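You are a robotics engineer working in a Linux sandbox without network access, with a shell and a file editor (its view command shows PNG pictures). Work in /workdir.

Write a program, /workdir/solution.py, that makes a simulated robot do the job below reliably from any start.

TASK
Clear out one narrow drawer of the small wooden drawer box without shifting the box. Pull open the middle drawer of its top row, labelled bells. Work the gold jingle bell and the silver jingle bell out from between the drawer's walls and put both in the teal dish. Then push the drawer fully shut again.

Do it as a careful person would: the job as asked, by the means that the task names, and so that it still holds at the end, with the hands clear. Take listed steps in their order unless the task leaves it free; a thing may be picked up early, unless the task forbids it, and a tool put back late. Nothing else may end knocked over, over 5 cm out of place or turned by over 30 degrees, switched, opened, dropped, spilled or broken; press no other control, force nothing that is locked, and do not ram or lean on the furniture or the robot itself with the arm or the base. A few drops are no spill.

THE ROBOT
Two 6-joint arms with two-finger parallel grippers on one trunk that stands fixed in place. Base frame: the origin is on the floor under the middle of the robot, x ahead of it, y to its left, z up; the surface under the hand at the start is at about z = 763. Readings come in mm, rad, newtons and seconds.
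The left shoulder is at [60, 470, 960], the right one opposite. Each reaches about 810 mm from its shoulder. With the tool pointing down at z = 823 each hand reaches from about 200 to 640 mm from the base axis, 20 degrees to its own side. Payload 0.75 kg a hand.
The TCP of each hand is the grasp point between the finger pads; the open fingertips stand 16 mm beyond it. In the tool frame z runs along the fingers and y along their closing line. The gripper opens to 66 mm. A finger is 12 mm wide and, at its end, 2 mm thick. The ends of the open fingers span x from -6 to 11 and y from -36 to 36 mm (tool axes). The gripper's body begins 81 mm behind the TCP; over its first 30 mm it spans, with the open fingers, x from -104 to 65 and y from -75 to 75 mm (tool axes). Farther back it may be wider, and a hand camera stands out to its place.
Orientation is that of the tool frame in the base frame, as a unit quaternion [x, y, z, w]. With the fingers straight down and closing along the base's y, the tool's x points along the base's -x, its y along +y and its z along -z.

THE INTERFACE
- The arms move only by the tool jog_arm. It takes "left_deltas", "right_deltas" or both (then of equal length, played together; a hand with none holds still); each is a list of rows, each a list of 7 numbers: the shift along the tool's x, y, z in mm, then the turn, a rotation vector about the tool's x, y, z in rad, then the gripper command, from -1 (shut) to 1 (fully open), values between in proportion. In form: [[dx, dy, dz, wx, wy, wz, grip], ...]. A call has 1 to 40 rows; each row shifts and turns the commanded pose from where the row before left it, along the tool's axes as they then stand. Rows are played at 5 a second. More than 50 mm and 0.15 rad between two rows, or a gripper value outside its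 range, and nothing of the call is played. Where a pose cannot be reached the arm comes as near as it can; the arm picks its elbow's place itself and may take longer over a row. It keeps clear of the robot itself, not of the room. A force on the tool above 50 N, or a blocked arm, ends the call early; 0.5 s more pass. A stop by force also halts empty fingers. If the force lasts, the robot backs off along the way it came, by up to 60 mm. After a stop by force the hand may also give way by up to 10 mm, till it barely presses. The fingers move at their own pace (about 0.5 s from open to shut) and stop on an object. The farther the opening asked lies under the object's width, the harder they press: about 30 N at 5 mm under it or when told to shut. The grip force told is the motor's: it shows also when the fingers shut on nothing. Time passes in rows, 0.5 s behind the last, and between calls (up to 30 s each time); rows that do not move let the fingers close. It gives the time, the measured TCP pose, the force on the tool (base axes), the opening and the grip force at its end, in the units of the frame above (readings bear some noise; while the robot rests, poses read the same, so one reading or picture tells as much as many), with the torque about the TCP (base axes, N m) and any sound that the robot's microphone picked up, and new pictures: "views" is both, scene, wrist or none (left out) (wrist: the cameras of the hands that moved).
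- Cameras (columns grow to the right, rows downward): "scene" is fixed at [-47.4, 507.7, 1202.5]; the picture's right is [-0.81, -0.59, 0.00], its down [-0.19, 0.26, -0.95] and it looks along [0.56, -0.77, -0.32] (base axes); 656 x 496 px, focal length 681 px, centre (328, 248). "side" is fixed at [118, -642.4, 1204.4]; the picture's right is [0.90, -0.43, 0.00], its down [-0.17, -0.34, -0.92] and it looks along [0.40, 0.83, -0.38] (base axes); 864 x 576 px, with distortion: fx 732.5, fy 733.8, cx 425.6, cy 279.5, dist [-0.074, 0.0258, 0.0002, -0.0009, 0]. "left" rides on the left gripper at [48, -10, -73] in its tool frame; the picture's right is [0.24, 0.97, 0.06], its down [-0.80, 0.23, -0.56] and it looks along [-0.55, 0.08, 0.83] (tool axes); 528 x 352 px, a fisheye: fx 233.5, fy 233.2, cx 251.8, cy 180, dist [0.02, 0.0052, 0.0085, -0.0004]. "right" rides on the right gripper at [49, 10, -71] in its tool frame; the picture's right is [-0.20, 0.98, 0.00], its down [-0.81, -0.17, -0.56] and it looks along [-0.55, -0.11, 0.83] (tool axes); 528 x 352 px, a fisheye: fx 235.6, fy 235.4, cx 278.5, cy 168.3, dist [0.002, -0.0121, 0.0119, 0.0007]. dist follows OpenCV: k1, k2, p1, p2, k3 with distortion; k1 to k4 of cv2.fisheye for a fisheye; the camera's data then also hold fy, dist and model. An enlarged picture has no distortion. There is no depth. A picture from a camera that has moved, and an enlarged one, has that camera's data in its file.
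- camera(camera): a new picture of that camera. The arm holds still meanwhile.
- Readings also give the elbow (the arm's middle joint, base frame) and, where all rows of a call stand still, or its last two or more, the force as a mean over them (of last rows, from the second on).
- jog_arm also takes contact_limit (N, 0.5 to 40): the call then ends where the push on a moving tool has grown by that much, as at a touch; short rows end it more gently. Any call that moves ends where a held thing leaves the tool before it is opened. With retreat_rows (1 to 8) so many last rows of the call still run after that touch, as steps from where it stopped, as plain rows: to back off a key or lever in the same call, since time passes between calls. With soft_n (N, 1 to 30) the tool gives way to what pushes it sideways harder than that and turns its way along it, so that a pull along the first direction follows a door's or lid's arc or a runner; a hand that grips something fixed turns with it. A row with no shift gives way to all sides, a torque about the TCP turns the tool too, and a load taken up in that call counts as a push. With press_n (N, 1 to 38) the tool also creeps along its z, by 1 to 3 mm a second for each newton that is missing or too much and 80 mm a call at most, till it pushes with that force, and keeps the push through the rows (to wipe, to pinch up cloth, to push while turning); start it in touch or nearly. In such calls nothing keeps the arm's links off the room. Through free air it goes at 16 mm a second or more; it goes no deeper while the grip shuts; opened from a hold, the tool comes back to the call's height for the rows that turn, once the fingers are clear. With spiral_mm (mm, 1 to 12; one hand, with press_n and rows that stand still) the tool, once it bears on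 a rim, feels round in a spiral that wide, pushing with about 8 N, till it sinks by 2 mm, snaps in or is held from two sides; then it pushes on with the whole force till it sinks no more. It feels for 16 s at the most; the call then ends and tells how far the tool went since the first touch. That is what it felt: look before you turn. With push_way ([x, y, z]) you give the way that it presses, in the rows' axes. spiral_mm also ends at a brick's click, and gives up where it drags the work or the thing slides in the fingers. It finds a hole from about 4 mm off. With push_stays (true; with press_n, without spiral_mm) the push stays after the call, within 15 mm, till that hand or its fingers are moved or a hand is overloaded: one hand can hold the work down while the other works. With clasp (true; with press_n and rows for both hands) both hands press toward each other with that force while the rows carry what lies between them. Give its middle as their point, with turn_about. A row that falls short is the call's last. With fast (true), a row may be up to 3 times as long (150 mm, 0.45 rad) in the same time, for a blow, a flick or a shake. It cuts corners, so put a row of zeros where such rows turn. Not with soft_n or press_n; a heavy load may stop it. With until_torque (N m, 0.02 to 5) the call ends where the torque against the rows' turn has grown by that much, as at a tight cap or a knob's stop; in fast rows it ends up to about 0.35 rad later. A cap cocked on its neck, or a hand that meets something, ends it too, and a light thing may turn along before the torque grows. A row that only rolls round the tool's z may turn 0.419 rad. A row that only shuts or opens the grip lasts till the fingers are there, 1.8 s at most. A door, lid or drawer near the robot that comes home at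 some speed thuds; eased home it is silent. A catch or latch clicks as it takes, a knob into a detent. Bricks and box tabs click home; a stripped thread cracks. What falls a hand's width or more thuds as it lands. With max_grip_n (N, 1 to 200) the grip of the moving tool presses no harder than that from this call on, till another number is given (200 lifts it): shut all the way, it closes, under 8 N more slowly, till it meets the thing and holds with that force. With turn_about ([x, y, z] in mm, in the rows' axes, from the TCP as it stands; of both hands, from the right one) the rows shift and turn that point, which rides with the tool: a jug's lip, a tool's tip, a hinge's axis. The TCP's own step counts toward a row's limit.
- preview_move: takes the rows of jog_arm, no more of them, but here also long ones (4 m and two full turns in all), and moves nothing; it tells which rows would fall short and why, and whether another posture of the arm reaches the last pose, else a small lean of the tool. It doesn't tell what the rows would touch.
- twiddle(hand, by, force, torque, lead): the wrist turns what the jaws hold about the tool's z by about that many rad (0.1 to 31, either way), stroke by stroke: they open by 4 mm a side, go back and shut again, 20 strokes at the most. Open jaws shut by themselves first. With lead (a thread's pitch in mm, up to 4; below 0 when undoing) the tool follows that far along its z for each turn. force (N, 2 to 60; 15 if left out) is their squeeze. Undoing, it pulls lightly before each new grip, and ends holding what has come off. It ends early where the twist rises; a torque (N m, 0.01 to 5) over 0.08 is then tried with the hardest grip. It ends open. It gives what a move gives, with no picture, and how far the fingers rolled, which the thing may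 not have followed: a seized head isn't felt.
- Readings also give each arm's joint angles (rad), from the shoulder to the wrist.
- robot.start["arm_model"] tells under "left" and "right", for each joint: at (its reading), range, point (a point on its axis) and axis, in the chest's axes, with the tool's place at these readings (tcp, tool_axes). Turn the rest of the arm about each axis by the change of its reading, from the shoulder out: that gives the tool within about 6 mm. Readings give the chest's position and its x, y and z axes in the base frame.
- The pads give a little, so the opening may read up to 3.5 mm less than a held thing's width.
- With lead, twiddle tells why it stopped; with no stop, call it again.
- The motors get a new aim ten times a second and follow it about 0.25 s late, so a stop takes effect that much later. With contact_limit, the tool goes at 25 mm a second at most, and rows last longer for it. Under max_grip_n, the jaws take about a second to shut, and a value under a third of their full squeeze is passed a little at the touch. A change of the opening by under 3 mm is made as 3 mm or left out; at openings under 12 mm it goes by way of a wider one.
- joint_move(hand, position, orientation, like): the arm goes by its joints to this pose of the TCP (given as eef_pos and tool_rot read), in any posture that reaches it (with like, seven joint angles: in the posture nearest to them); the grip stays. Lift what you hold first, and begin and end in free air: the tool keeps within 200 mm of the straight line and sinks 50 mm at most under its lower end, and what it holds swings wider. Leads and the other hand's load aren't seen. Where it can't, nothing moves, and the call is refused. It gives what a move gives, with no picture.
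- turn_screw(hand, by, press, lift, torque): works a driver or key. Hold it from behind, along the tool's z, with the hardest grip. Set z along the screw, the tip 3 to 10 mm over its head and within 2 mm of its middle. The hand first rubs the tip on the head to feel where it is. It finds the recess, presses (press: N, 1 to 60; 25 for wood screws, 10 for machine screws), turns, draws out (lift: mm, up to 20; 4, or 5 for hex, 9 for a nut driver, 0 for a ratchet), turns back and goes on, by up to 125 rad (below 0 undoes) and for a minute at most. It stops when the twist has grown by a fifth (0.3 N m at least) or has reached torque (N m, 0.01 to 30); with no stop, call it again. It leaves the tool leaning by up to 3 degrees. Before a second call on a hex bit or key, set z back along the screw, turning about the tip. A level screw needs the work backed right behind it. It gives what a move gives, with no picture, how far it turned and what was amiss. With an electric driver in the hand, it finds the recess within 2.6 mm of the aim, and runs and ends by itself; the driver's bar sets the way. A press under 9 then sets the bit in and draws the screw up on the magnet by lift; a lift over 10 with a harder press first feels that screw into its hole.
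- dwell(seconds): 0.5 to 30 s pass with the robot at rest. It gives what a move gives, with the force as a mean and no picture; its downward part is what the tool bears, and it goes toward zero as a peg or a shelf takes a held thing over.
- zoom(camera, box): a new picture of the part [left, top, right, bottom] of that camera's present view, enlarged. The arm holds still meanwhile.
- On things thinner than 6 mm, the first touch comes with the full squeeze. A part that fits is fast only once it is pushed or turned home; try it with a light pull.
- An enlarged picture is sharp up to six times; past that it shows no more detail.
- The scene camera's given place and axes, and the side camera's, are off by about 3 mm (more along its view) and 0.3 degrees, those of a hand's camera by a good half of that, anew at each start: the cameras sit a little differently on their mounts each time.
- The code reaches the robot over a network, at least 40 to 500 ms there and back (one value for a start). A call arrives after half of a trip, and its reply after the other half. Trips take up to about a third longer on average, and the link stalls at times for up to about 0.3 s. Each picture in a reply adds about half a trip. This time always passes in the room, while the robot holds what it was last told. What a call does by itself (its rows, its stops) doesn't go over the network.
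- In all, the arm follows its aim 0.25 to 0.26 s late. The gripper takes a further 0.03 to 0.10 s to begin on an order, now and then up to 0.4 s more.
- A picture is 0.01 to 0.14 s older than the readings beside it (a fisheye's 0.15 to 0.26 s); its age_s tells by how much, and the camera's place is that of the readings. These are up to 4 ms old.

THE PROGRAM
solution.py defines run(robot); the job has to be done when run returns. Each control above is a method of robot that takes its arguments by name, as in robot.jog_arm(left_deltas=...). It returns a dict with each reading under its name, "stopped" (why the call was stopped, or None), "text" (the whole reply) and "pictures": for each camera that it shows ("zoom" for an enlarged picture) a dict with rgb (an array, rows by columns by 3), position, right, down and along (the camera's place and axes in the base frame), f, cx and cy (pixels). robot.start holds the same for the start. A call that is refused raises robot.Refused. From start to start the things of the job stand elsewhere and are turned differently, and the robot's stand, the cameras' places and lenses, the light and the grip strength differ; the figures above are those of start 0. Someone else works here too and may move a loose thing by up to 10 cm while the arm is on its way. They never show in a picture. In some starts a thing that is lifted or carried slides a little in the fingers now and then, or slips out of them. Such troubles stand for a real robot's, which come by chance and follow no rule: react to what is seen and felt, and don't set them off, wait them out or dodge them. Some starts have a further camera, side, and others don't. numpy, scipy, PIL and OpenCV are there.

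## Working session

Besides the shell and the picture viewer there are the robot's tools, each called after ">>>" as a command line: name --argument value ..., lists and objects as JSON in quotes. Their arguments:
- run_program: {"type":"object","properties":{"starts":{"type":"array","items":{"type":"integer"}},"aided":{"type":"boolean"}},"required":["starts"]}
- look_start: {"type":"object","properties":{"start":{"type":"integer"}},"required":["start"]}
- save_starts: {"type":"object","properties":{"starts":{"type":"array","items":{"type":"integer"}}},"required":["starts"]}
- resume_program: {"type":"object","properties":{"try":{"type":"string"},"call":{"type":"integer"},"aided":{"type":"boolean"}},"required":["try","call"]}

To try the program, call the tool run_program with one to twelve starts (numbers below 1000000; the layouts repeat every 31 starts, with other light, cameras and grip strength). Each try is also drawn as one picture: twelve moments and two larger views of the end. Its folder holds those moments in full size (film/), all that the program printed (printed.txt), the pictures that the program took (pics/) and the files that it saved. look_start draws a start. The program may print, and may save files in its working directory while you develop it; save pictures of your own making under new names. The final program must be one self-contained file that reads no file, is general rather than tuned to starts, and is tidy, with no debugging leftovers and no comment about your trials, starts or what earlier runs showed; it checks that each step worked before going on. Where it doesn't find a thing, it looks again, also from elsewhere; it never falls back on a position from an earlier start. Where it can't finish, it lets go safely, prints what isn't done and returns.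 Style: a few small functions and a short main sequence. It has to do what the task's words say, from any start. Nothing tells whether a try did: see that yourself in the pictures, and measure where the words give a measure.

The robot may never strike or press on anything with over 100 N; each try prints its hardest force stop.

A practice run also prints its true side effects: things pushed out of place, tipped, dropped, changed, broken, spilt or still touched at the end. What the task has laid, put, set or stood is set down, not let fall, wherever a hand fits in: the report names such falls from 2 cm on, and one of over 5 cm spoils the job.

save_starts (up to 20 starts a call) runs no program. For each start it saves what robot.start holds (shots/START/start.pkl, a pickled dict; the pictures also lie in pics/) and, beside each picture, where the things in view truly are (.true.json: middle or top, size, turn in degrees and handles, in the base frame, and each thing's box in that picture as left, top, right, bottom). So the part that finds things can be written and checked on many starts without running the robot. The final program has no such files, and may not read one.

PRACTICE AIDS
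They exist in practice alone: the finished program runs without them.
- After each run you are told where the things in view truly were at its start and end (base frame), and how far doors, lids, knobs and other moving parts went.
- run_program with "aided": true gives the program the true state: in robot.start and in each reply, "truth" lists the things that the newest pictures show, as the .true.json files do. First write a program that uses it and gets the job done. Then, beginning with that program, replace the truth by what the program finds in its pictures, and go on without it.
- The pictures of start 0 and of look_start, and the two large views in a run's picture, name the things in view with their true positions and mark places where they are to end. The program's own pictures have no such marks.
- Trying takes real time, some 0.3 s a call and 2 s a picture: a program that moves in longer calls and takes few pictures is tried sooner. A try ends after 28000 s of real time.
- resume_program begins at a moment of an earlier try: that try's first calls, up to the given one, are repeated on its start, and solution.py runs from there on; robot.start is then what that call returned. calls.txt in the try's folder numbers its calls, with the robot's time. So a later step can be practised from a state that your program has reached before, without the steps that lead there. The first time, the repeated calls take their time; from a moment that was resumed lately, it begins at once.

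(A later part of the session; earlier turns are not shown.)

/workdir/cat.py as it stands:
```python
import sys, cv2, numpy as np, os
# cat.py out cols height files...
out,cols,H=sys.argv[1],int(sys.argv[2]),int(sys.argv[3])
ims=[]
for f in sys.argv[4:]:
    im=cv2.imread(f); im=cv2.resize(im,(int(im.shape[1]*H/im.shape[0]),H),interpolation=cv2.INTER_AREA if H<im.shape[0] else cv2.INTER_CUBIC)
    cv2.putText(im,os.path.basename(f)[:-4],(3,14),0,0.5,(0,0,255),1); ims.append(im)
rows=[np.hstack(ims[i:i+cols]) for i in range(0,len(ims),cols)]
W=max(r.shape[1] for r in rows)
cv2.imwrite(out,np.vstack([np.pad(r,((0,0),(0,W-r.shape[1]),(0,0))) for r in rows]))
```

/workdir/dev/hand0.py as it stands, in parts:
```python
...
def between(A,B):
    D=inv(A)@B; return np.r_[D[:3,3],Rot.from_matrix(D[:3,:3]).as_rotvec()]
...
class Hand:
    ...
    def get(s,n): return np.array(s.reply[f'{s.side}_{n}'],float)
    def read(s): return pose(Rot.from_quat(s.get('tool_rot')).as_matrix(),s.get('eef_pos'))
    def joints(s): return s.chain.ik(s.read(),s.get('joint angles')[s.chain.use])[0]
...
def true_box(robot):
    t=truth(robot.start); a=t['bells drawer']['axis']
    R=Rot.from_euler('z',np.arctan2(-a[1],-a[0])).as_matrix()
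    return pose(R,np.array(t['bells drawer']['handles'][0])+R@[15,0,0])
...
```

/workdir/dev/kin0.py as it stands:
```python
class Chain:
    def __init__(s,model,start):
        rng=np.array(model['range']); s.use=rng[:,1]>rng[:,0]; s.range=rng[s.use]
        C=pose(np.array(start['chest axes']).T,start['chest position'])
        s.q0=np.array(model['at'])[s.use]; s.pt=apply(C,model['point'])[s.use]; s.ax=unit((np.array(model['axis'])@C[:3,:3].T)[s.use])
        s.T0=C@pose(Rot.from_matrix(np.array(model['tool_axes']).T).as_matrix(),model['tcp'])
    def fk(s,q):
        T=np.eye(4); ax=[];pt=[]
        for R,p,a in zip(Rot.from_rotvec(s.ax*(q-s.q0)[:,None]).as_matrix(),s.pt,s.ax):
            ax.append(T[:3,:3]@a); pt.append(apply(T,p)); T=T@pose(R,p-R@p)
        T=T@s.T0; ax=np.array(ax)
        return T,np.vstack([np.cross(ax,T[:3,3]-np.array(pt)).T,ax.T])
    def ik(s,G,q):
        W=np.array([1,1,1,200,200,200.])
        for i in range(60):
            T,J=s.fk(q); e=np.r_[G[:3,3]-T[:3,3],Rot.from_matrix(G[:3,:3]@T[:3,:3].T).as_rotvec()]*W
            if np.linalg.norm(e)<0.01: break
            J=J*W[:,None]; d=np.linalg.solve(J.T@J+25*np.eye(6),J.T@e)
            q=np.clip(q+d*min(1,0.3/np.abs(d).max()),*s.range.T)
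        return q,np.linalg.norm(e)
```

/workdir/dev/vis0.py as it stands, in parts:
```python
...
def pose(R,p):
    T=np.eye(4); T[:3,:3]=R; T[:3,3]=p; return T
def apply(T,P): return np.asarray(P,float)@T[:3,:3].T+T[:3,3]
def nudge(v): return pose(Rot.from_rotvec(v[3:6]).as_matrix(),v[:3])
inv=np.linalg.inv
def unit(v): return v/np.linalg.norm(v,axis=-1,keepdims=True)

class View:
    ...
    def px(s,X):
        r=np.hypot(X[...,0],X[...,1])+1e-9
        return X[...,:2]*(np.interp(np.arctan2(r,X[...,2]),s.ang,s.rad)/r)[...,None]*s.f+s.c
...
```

```bash
cd /workdir; cat > t4.py <<'E'
import sys,pickle; sys.path.insert(0,'dev')
from vis0 import *
exec(open('dev/kin0.py').read()); exec(open('dev/hand0.py').read())
np.set_printoptions(suppress=True,precision=2,linewidth=200)
class S: pass
for run in sys.argv[1:]:
    L=pickle.load(open(f'runs/{run}/log.pkl','rb')); rb=S(); rb.start=L[0][2]; B=true_box(rb)
    side='left' if B[1,3]>0 else 'right'; h=Hand(rb,side); ch=h.chain
    D=[]; E=[]
    for n,k,r in L:
        if n=='jog_arm' and side+'_deltas' in k:
            h.reply=r; way=k.get('way'); E.append((way,k['q']+k['lead']-h.joints(),h.read()[:3,3]-k['goal'][:3,3]))
        if n=='camera' and k.get('n',0)>100:
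            q=h.joints(); T,J=ch.fk(q)
            com=T[:3,:3]@[-10,0,-110]; Jc=J[:3]+np.cross(J[3:].T,com).T
            D.append((q,k['T'],way,Jc[2]/500))
    def res(x,mode):
        Bx=B@nudge(np.r_[x[:3],0,0,x[3]]); M=h.mount@nudge(x[4:10]); out=[]
        for q,T,way,g in D:
            dq=x[10:16].copy()
            if 'g' in mode: dq+=x[16:22]*g
            if 'w' in mode: dq+=x[22:28]*way
            if 's' in mode: dq+=x[28:34]*np.tanh(g*200)
            if 'k' in mode: dq+=x[34:40]*(q-D[0][0])
            out.append(between(Bx@inv(T)@inv(M),ch.fk(q+dq)[0])*[1,1,1,200,200,200])
        return np.array(out)
    print(run,len(D))
    for mode in ['','g','w','s','k','gs','gwsk']:
        r=least_squares(lambda x:np.r_[res(x,mode).ravel(),x/np.r_[1,1,1,.01,2,2,2,.003,.003,.003,[.05]*30]*0.5],np.zeros(40),loss='soft_l1')
        print(' ',mode,'rms',res(r.x,mode).std(0),'off',r.x[10:16]*1000)
    print('   mount',r.x[4:7],'g',r.x[16:22]*1000,'w',r.x[22:28]*1000,'\n   s',r.x[28:34]*1000,'k',r.x[34:40]*1000)
    W=np.array([e[0] for e in E]); Ld=np.array([e[1] for e in E])*1000
    for sgn in (-1,1): print('   lead',sgn,np.array([np.median(Ld[W[:,j]==sgn,j]) for j in range(6)]),np.array([np.std(Ld[W[:,j]==sgn,j]) for j in range(6)]))
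    print('   pos err',np.mean([e[2] for e in E],0),np.std([e[2] for e in E],0))
E
python3 t4.py 006_start2 006_start5 006_start9 006_start16
```

```text
006_start2 36
   rms [0.36 0.34 0.29 0.37 0.33 0.29] off [ 15.2   -4.76  -0.92  -0.84 -46.08 -27.92]
  g rms [0.38 0.33 0.28 0.35 0.25 0.28] off [ 15.62  -7.4    0.02  -4.62 -46.21 -27.55]
  w rms [0.36 0.34 0.29 0.36 0.32 0.28] off [ 15.31  -5.65  -0.03  -0.8  -45.95 -27.83]
  s rms [0.37 0.32 0.3  0.36 0.34 0.28] off [ 15.09  -2.3   -0.52  -0.14 -46.12 -28.68]
  k rms [0.39 0.34 0.26 0.33 0.28 0.31] off [ 15.48  -8.77   2.92  -0.17 -45.84 -28.26]
  gs rms [0.37 0.33 0.28 0.35 0.25 0.28] off [ 15.6   -3.73   0.05  -2.27 -46.36 -27.59]
  gwsk rms [0.38 0.31 0.24 0.35 0.24 0.26] off [ 15.31  -3.96  -0.58  -2.11 -46.6  -27.74]
   mount [-1.18  2.01 -2.67] g [  0.     0.14  -7.22 -37.58 -19.69   1.48] w [ 0.04  0.4   0.55  0.31 -0.02 -0.09] 
   s [ 0.    3.96  0.58  2.11  0.57 -0.12] k [ 0.78 -1.29 -1.98 -0.99  1.53 -1.43]
   lead -1 [ -2.6  -27.27  -6.84  -1.42  -2.99  -3.06] [1.3  5.03 4.6  3.68 3.17 4.13]
   lead 1 [1.4  8.96 8.6  3.52 1.84 2.8 ] [1.22 3.54 4.35 3.95 4.33 5.36]
   pos err [ 0.25 -0.36 -1.71] [0.53 0.63 2.56]
006_start5 37
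   rms [0.36 0.37 0.4  0.42 0.52 0.51] off [-1.36  0.15 -6.97 -4.17 13.75 17.44]
  g rms [0.28 0.3  0.39 0.33 0.42 0.48] off [ -1.23   2.22 -20.53  -7.45  13.26  16.  ]
  w rms [0.41 0.35 0.4  0.37 0.45 0.39] off [-0.74 -0.25 -6.43 -4.07 13.73 17.62]
  s rms [0.33 0.34 0.42 0.35 0.55 0.45] off [-1.4   0.18 -3.63 -1.59 13.87 15.87]
  k rms [0.37 0.3  0.3  0.33 0.41 0.39] off [-0.19 -4.86 -2.56 -2.33 14.4  15.63]
  gs rms [0.29 0.3  0.4  0.33 0.43 0.46] off [ -1.2    0.97 -10.18  -3.66  13.25  15.42]
  gwsk rms [0.3  0.28 0.32 0.32 0.37 0.35] off [-0.08  2.35 -9.71 -2.36 13.69 15.82]
   mount [-2.76 -0.63  6.92] g [  0.     8.66 -27.32 -26.79   0.23   1.61] w [-0.18 -0.36 -0.22 -0.85 -0.39 -1.  ] 
   s [ 0.   -2.35  9.71  2.36 -0.28 -0.15] k [ 3.65  2.14 -3.84 -3.63 -3.08 -2.07]
   lead -1 [ -4.79 -29.93  -9.43   4.53  -7.79  -7.98] [1.82 4.37 4.99 3.15 4.67 6.05]
   lead 1 [ 1.97  7.22  6.11 12.79  0.5  -1.04] [1.72 2.85 3.74 5.14 3.89 4.45]
   pos err [ 0.41 -0.61 -2.54] [0.58 0.63 2.3 ]
006_start9 28
   rms [0.37 0.38 0.32 0.44 0.44 0.27] off [ 27.24  -0.22  15.59 -77.96 -34.02   4.47]
  g rms [0.38 0.28 0.31 0.42 0.37 0.25] off [ 27.95  -3.53  32.7  -80.18 -32.44   5.64]
  w rms [0.36 0.36 0.32 0.42 0.36 0.27] off [ 27.4    0.99  14.86 -78.62 -34.61   4.6 ]
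  s rms [0.37 0.31 0.33 0.48 0.4  0.23] off [ 27.25  -0.27   8.25 -79.1  -34.4    4.88]
  k rms [0.33 0.24 0.28 0.39 0.32 0.3 ] off [ 28.23   3.15  11.09 -77.87 -31.69   3.93]
  gs rms [0.38 0.26 0.31 0.43 0.36 0.24] off [ 27.91  -1.81  16.38 -80.52 -32.72   5.4 ]
  gwsk rms [0.32 0.21 0.28 0.37 0.3  0.28] off [ 28.55   0.73   9.24 -79.29 -31.68   4.86]
   mount [ 1.72 -0.02  1.49] g [-0.   -0.6  10.64  0.07 -8.33 -7.01] w [-0.25 -0.24 -0.44 -0.23 -0.42 -0.03] 
   s [ 0.   -0.73 -9.24 -0.37  0.55 -1.16] k [-3.25  4.75  4.54 -3.17 -0.59 -2.69]
   lead -1 [ -2.54 -27.78  -0.56  -5.26 -12.41  -1.31] [1.75 5.39 5.51 4.56 5.93 3.97]
   lead 1 [ 2.79  5.38 14.87  3.99 -2.74  6.64] [2.42 4.19 5.13 2.14 3.71 3.88]
   pos err [ 0.66 -0.58 -1.18] [0.68 0.74 1.89]
006_start16 36
   rms [0.55 0.77 0.49 0.5  0.36 0.57] off [ 27.79  -4.52  -0.98 -45.27 -49.03  30.32]
  g rms [0.56 0.63 0.47 0.35 0.36 0.45] off [ 27.97  -4.16  -9.85 -47.81 -50.15  28.88]
  w rms [0.55 0.75 0.47 0.44 0.36 0.46] off [ 28.52  -6.05   0.56 -45.34 -48.65  30.71]
  s rms [0.51 0.72 0.52 0.41 0.4  0.44] off [ 27.43  -2.34  -0.44 -22.43 -49.66  28.31]
  k rms [0.62 0.59 0.44 0.4  0.3  0.45] off [ 29.08  -9.82   5.21 -43.8  -49.21  29.75]
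  gs rms [0.56 0.64 0.46 0.34 0.36 0.41] off [ 27.99  -1.97  -5.   -23.94 -50.26  28.7 ]
  gwsk rms [0.55 0.56 0.46 0.32 0.29 0.39] off [ 28.35  -5.59   2.55 -22.58 -50.46  28.77]
   mount [2.86 0.65 5.15] g [  0.    -2.36   0.95 -21.07 -25.26   4.71] w [ 0.09  0.2   0.05 -0.76 -0.7  -0.55] 
   s [ 0.    5.59 -2.55 22.51 -0.26  2.36] k [ 0.1  -6.94 -5.38 -2.19  1.37  0.66]
   lead -1 [ -4.4  -24.49  -6.17  -3.91  -8.92  -4.58] [2.21 6.8  8.3  4.57 5.32 5.89]
   lead 1 [ 1.28  9.55  7.55  5.22 -1.83  1.58] [1.71 5.08 7.03 4.83 3.97 6.45]
   pos err [-0.41  0.47 -0.96] [0.91 1.06 2.76]
```

```bash
cd /workdir; cat > t5.py <<'E'
import sys,pickle; sys.path.insert(0,'dev')
from vis0 import *
exec(open('dev/kin0.py').read()); exec(open('dev/hand0.py').read())
class S: pass
L=pickle.load(open(f'runs/004_start2/log.pkl','rb'))
ims=[]
for i,plane,off in ((7,'y',None),(9,'x',0),(13,'x',0)):
    r=L[i-1][2]; T=pose(Rot.from_quat(r['right_tool_rot']).as_matrix(),r['right_eef_pos']); v=View(L[i][2]['pictures']['zoom'])
    C=inv(v.T)@T; cp=inv(C)[:3,3]; print(cp)
    A,Z=np.meshgrid(np.arange(-80,80,0.25),np.arange(-120,30,0.25))
    P=np.stack([A,0*A+np.sign(cp[1])*36,Z],-1) if plane=='y' else np.stack([0*A+5,A,Z],-1)
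    u=v.px(apply(C,P)).astype(np.float32); im=np.clip(cv2.remap(v.rgb,u[...,0],u[...,1],cv2.INTER_CUBIC)*2.2,0,255).astype(np.uint8)
    for a in range(-80,80,10):
        for z in range(-120,30,10): cv2.circle(im,((a+80)*4,(z+120)*4),1,(255,0,0) if a and z else (0,255,0),-1)
    ims.append(im)
top=np.hstack(ims); ims=[]
for run,side,m in (('006_start2','left',[-1.18,2.01,-2.67]),('006_start5','right',[-2.76,-0.63,6.92]),('006_start9','left',[1.72,-0.02,1.49]),('006_start16','left',[2.86,0.65,5.15])):
    L=pickle.load(open(f'runs/{run}/log.pkl','rb')); rb=S(); rb.start=L[0][2]; h=Hand(rb,side); M=h.mount@nudge(np.r_[m,0,0,0]); print(M[:3,3])
    for v,y in ((View(rb.start['pictures'][side]),-33),(View(L[3][2]['pictures'][side]),0),(View(rb.start['pictures'][side]),33)):
        u=v.px(apply(inv(M),[[7,y,16],[-2,y,16]])); c=u.mean(0).round().astype(int)
        im=cv2.resize(v.rgb[c[1]-20:c[1]+20,c[0]-20:c[0]+20],None,fx=8,fy=8,interpolation=cv2.INTER_CUBIC)
        for w in u: cv2.circle(im,tuple(((w-c+20.5)*8).astype(int)),3,(255,0,0),-1)
        ims.append(im)
cv2.imwrite('v/a.png',np.vstack([top,np.hstack(ims[:6]),np.hstack(ims[6:])])[...,::-1])
E
python3 t5.py
```

```text
[   1.1 -556.5  -33.2]
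[555.9   0.1 -34.6]
[555.7   0.1 -34.7]
[ 45.3 -15.1 -75.4]
[ 49.4   8.7 -66.2]
[ 47.6 -13.9 -73.6]
[ 41.9 -14.  -67.4]
```

View /workdir/v/a.png

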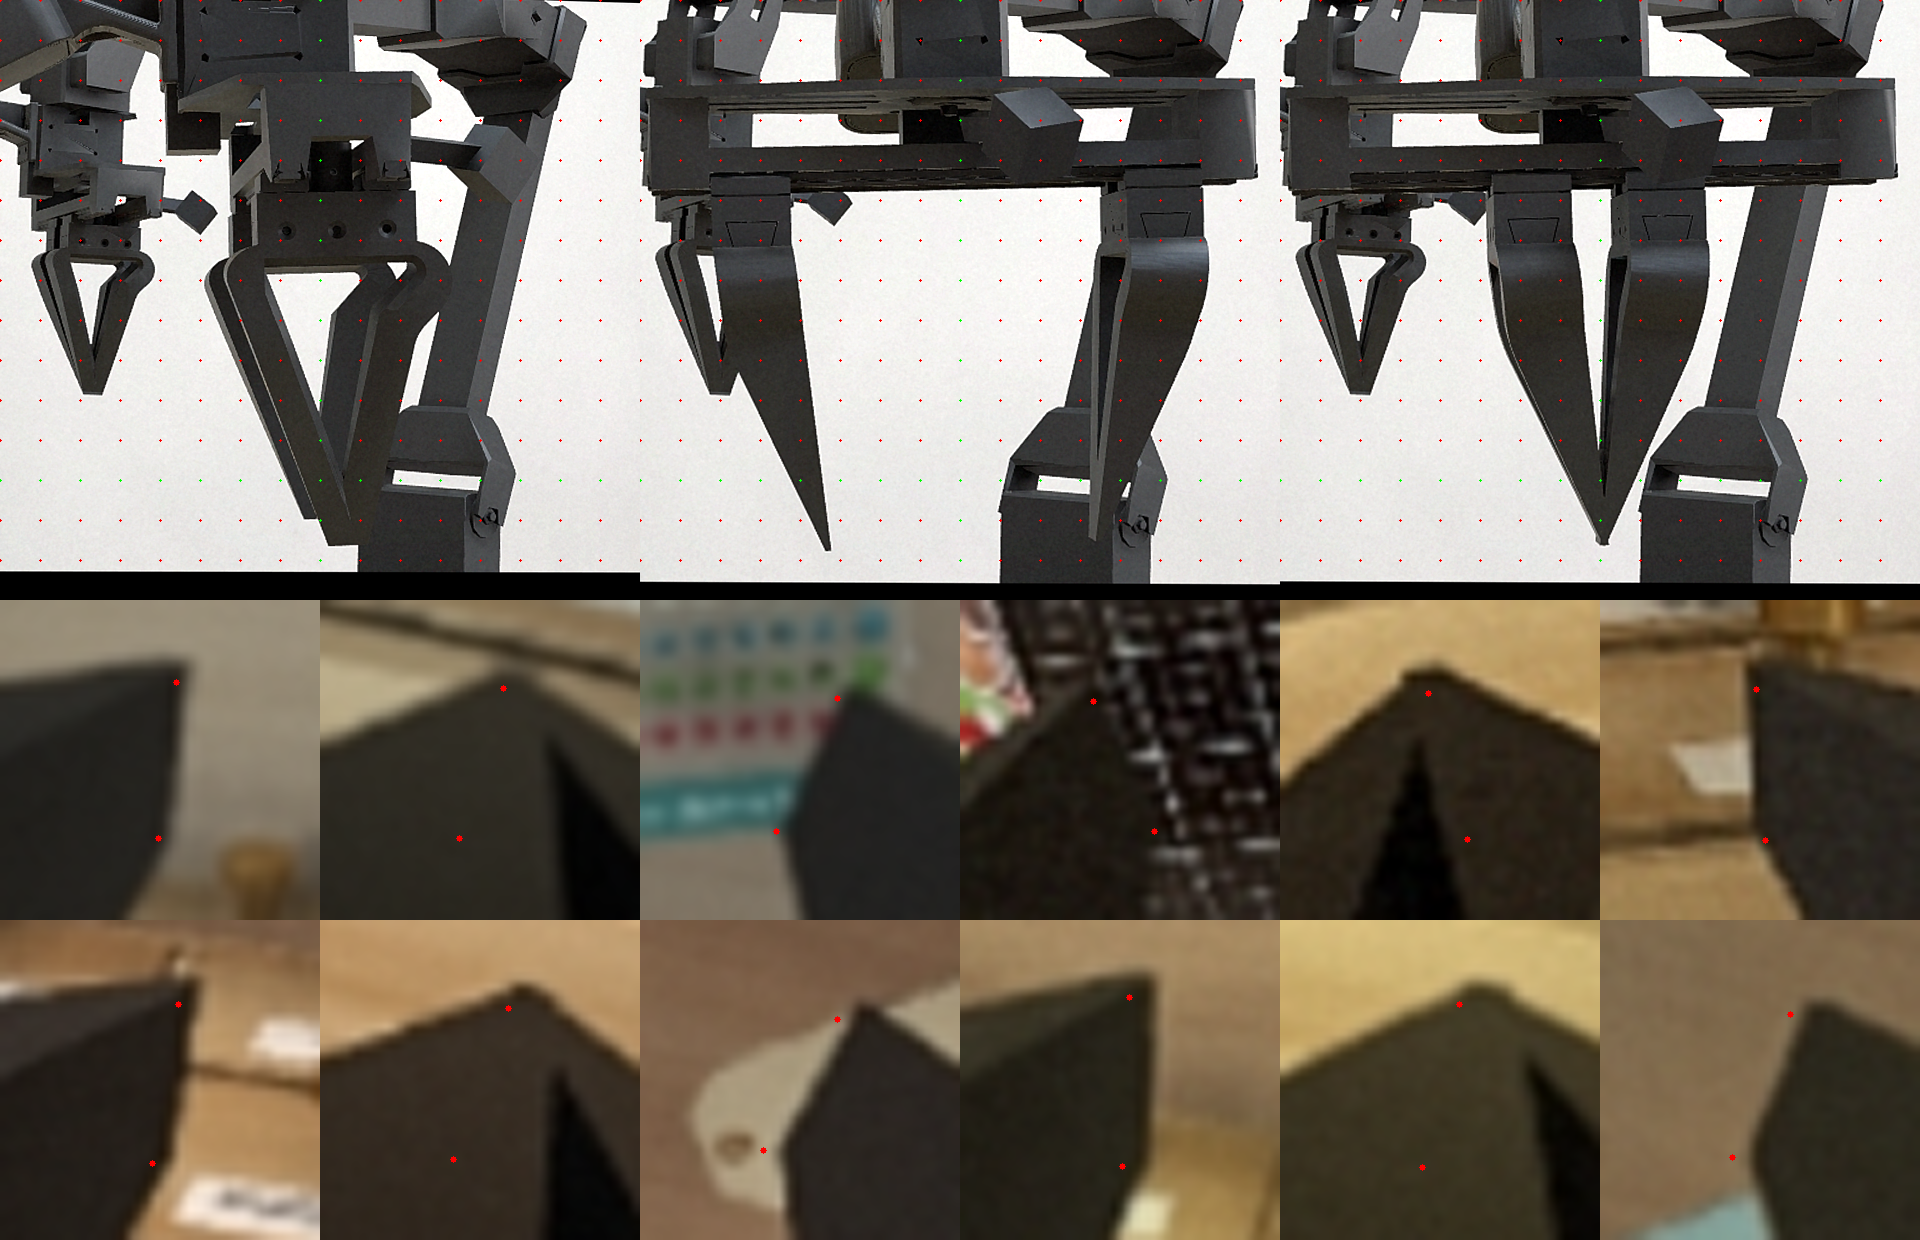

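```bash
cd /workdir
cat > t6.py <<'E'
# finger edge line from start pictures
import sys,pickle; sys.path.insert(0,'dev')
from vis0 import *
exec(open('dev/kin0.py').read()); exec(open('dev/hand0.py').read())
np.set_printoptions(suppress=True,precision=3,linewidth=200)
class S: pass
D=[]
for s in range(40):
    rb=S(); rb.start=pickle.load(open(f'shots/{s}/start.pkl','rb'))
    for side in ('left','right'):
        h=Hand(rb,side); D.append((len(D),View(rb.start['pictures'][side]),h.mount,65.9,[2,2,4]))
for run,side,m in (('006_start2','left',[-1.18,2.01,-2.67]),('006_start5','right',[-2.76,-0.63,6.92]),('006_start9','left',[1.72,-0.02,1.49]),('006_start16','left',[2.86,0.65,5.15])):
    L=pickle.load(open(f'runs/{run}/log.pkl','rb')); rb=S(); rb.start=L[0][2]; h=Hand(rb,side); M=h.mount@nudge(np.r_[m,0,0,0]); i=D[-1][0]+1
    D.append((i,View(rb.start['pictures'][side]),M,65.9,[.7,.7,.7]))
    for j in (3,5,7): D.append((i,View(L[j][2]['pictures'][side]),M,0,[.7,.7,.7]))
d=np.linspace(3,33,10)
def pts(g,gap): return np.vstack([np.c_[g[0]+g[1]*d,s*(gap/2+g[2]+g[3]*d),16-d] for s in (1,-1)])
g=np.array([8,.255,1,.48]); n=D[-1][0]+1; m=np.zeros((n,3)); sig=np.zeros((n,3))
for reach in (14,4):
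    Ms=[]
    for i,v,M,gap,sg in D:
        sig[i]=sg; T=inv(M@nudge(np.r_[m[i],0,0,0])); P=pts(g,gap); u=v.px(apply(T,P))
        t=unit(np.gradient(u.reshape(2,10,2),axis=1).reshape(-1,2)); nn=np.c_[-t[:,1],t[:,0]]; nn*=-np.sign(nn[:,1:])
        s=np.arange(-reach,reach,0.25); q=u[:,None]+s[None,:,None]*nn[:,None]
        val=map_coordinates(v.rgb[...,0].astype(float),[q[...,1],q[...,0]],order=1); gr=val[:,8:]-val[:,:-8]; k=gr.argmax(1)
        Ms.append((u+s[4:-4][k][:,None]*nn,nn,gr.max(1)>35))
    def f(x):
        mm=x[4:].reshape(-1,3)
        return np.concatenate([np.sum((v.px(apply(inv(M@nudge(np.r_[mm[i],0,0,0])),pts(x[:4],gap)))-u)*nn,1)[ok]/0.4 for (i,v,M,gap,sg),(u,nn,ok) in zip(D,Ms)]+[(mm/sig).ravel()])
    r=least_squares(f,np.r_[g,m.ravel()],loss='soft_l1',max_nfev=12); g=r.x[:4]; m=r.x[4:].reshape(-1,3)
    print(g,np.median(np.abs(r.fun))*.4,m[:80].mean(0),m[:80].std(0),m[80:])
E
python3 t6.py
```

```text
[8.467 0.2   1.06  0.435] 0.4505662550684452 [-0.067  0.045  0.023] [0.255 0.94  0.261] [[-0.487 -0.713 -0.03 ]
 [-0.428 -0.217  0.102]
 [-0.887 -0.602  0.015]
 [-0.994 -0.688 -0.073]]
[8.587 0.2   0.499 0.443] 0.14501075150042655 [-0.49   0.157  0.067] [1.176 1.095 0.328] [[-0.201 -0.716  0.693]
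 [-0.369 -0.215  1.005]
 [-0.564 -0.621  0.881]
 [-0.722 -0.728  0.728]]
```

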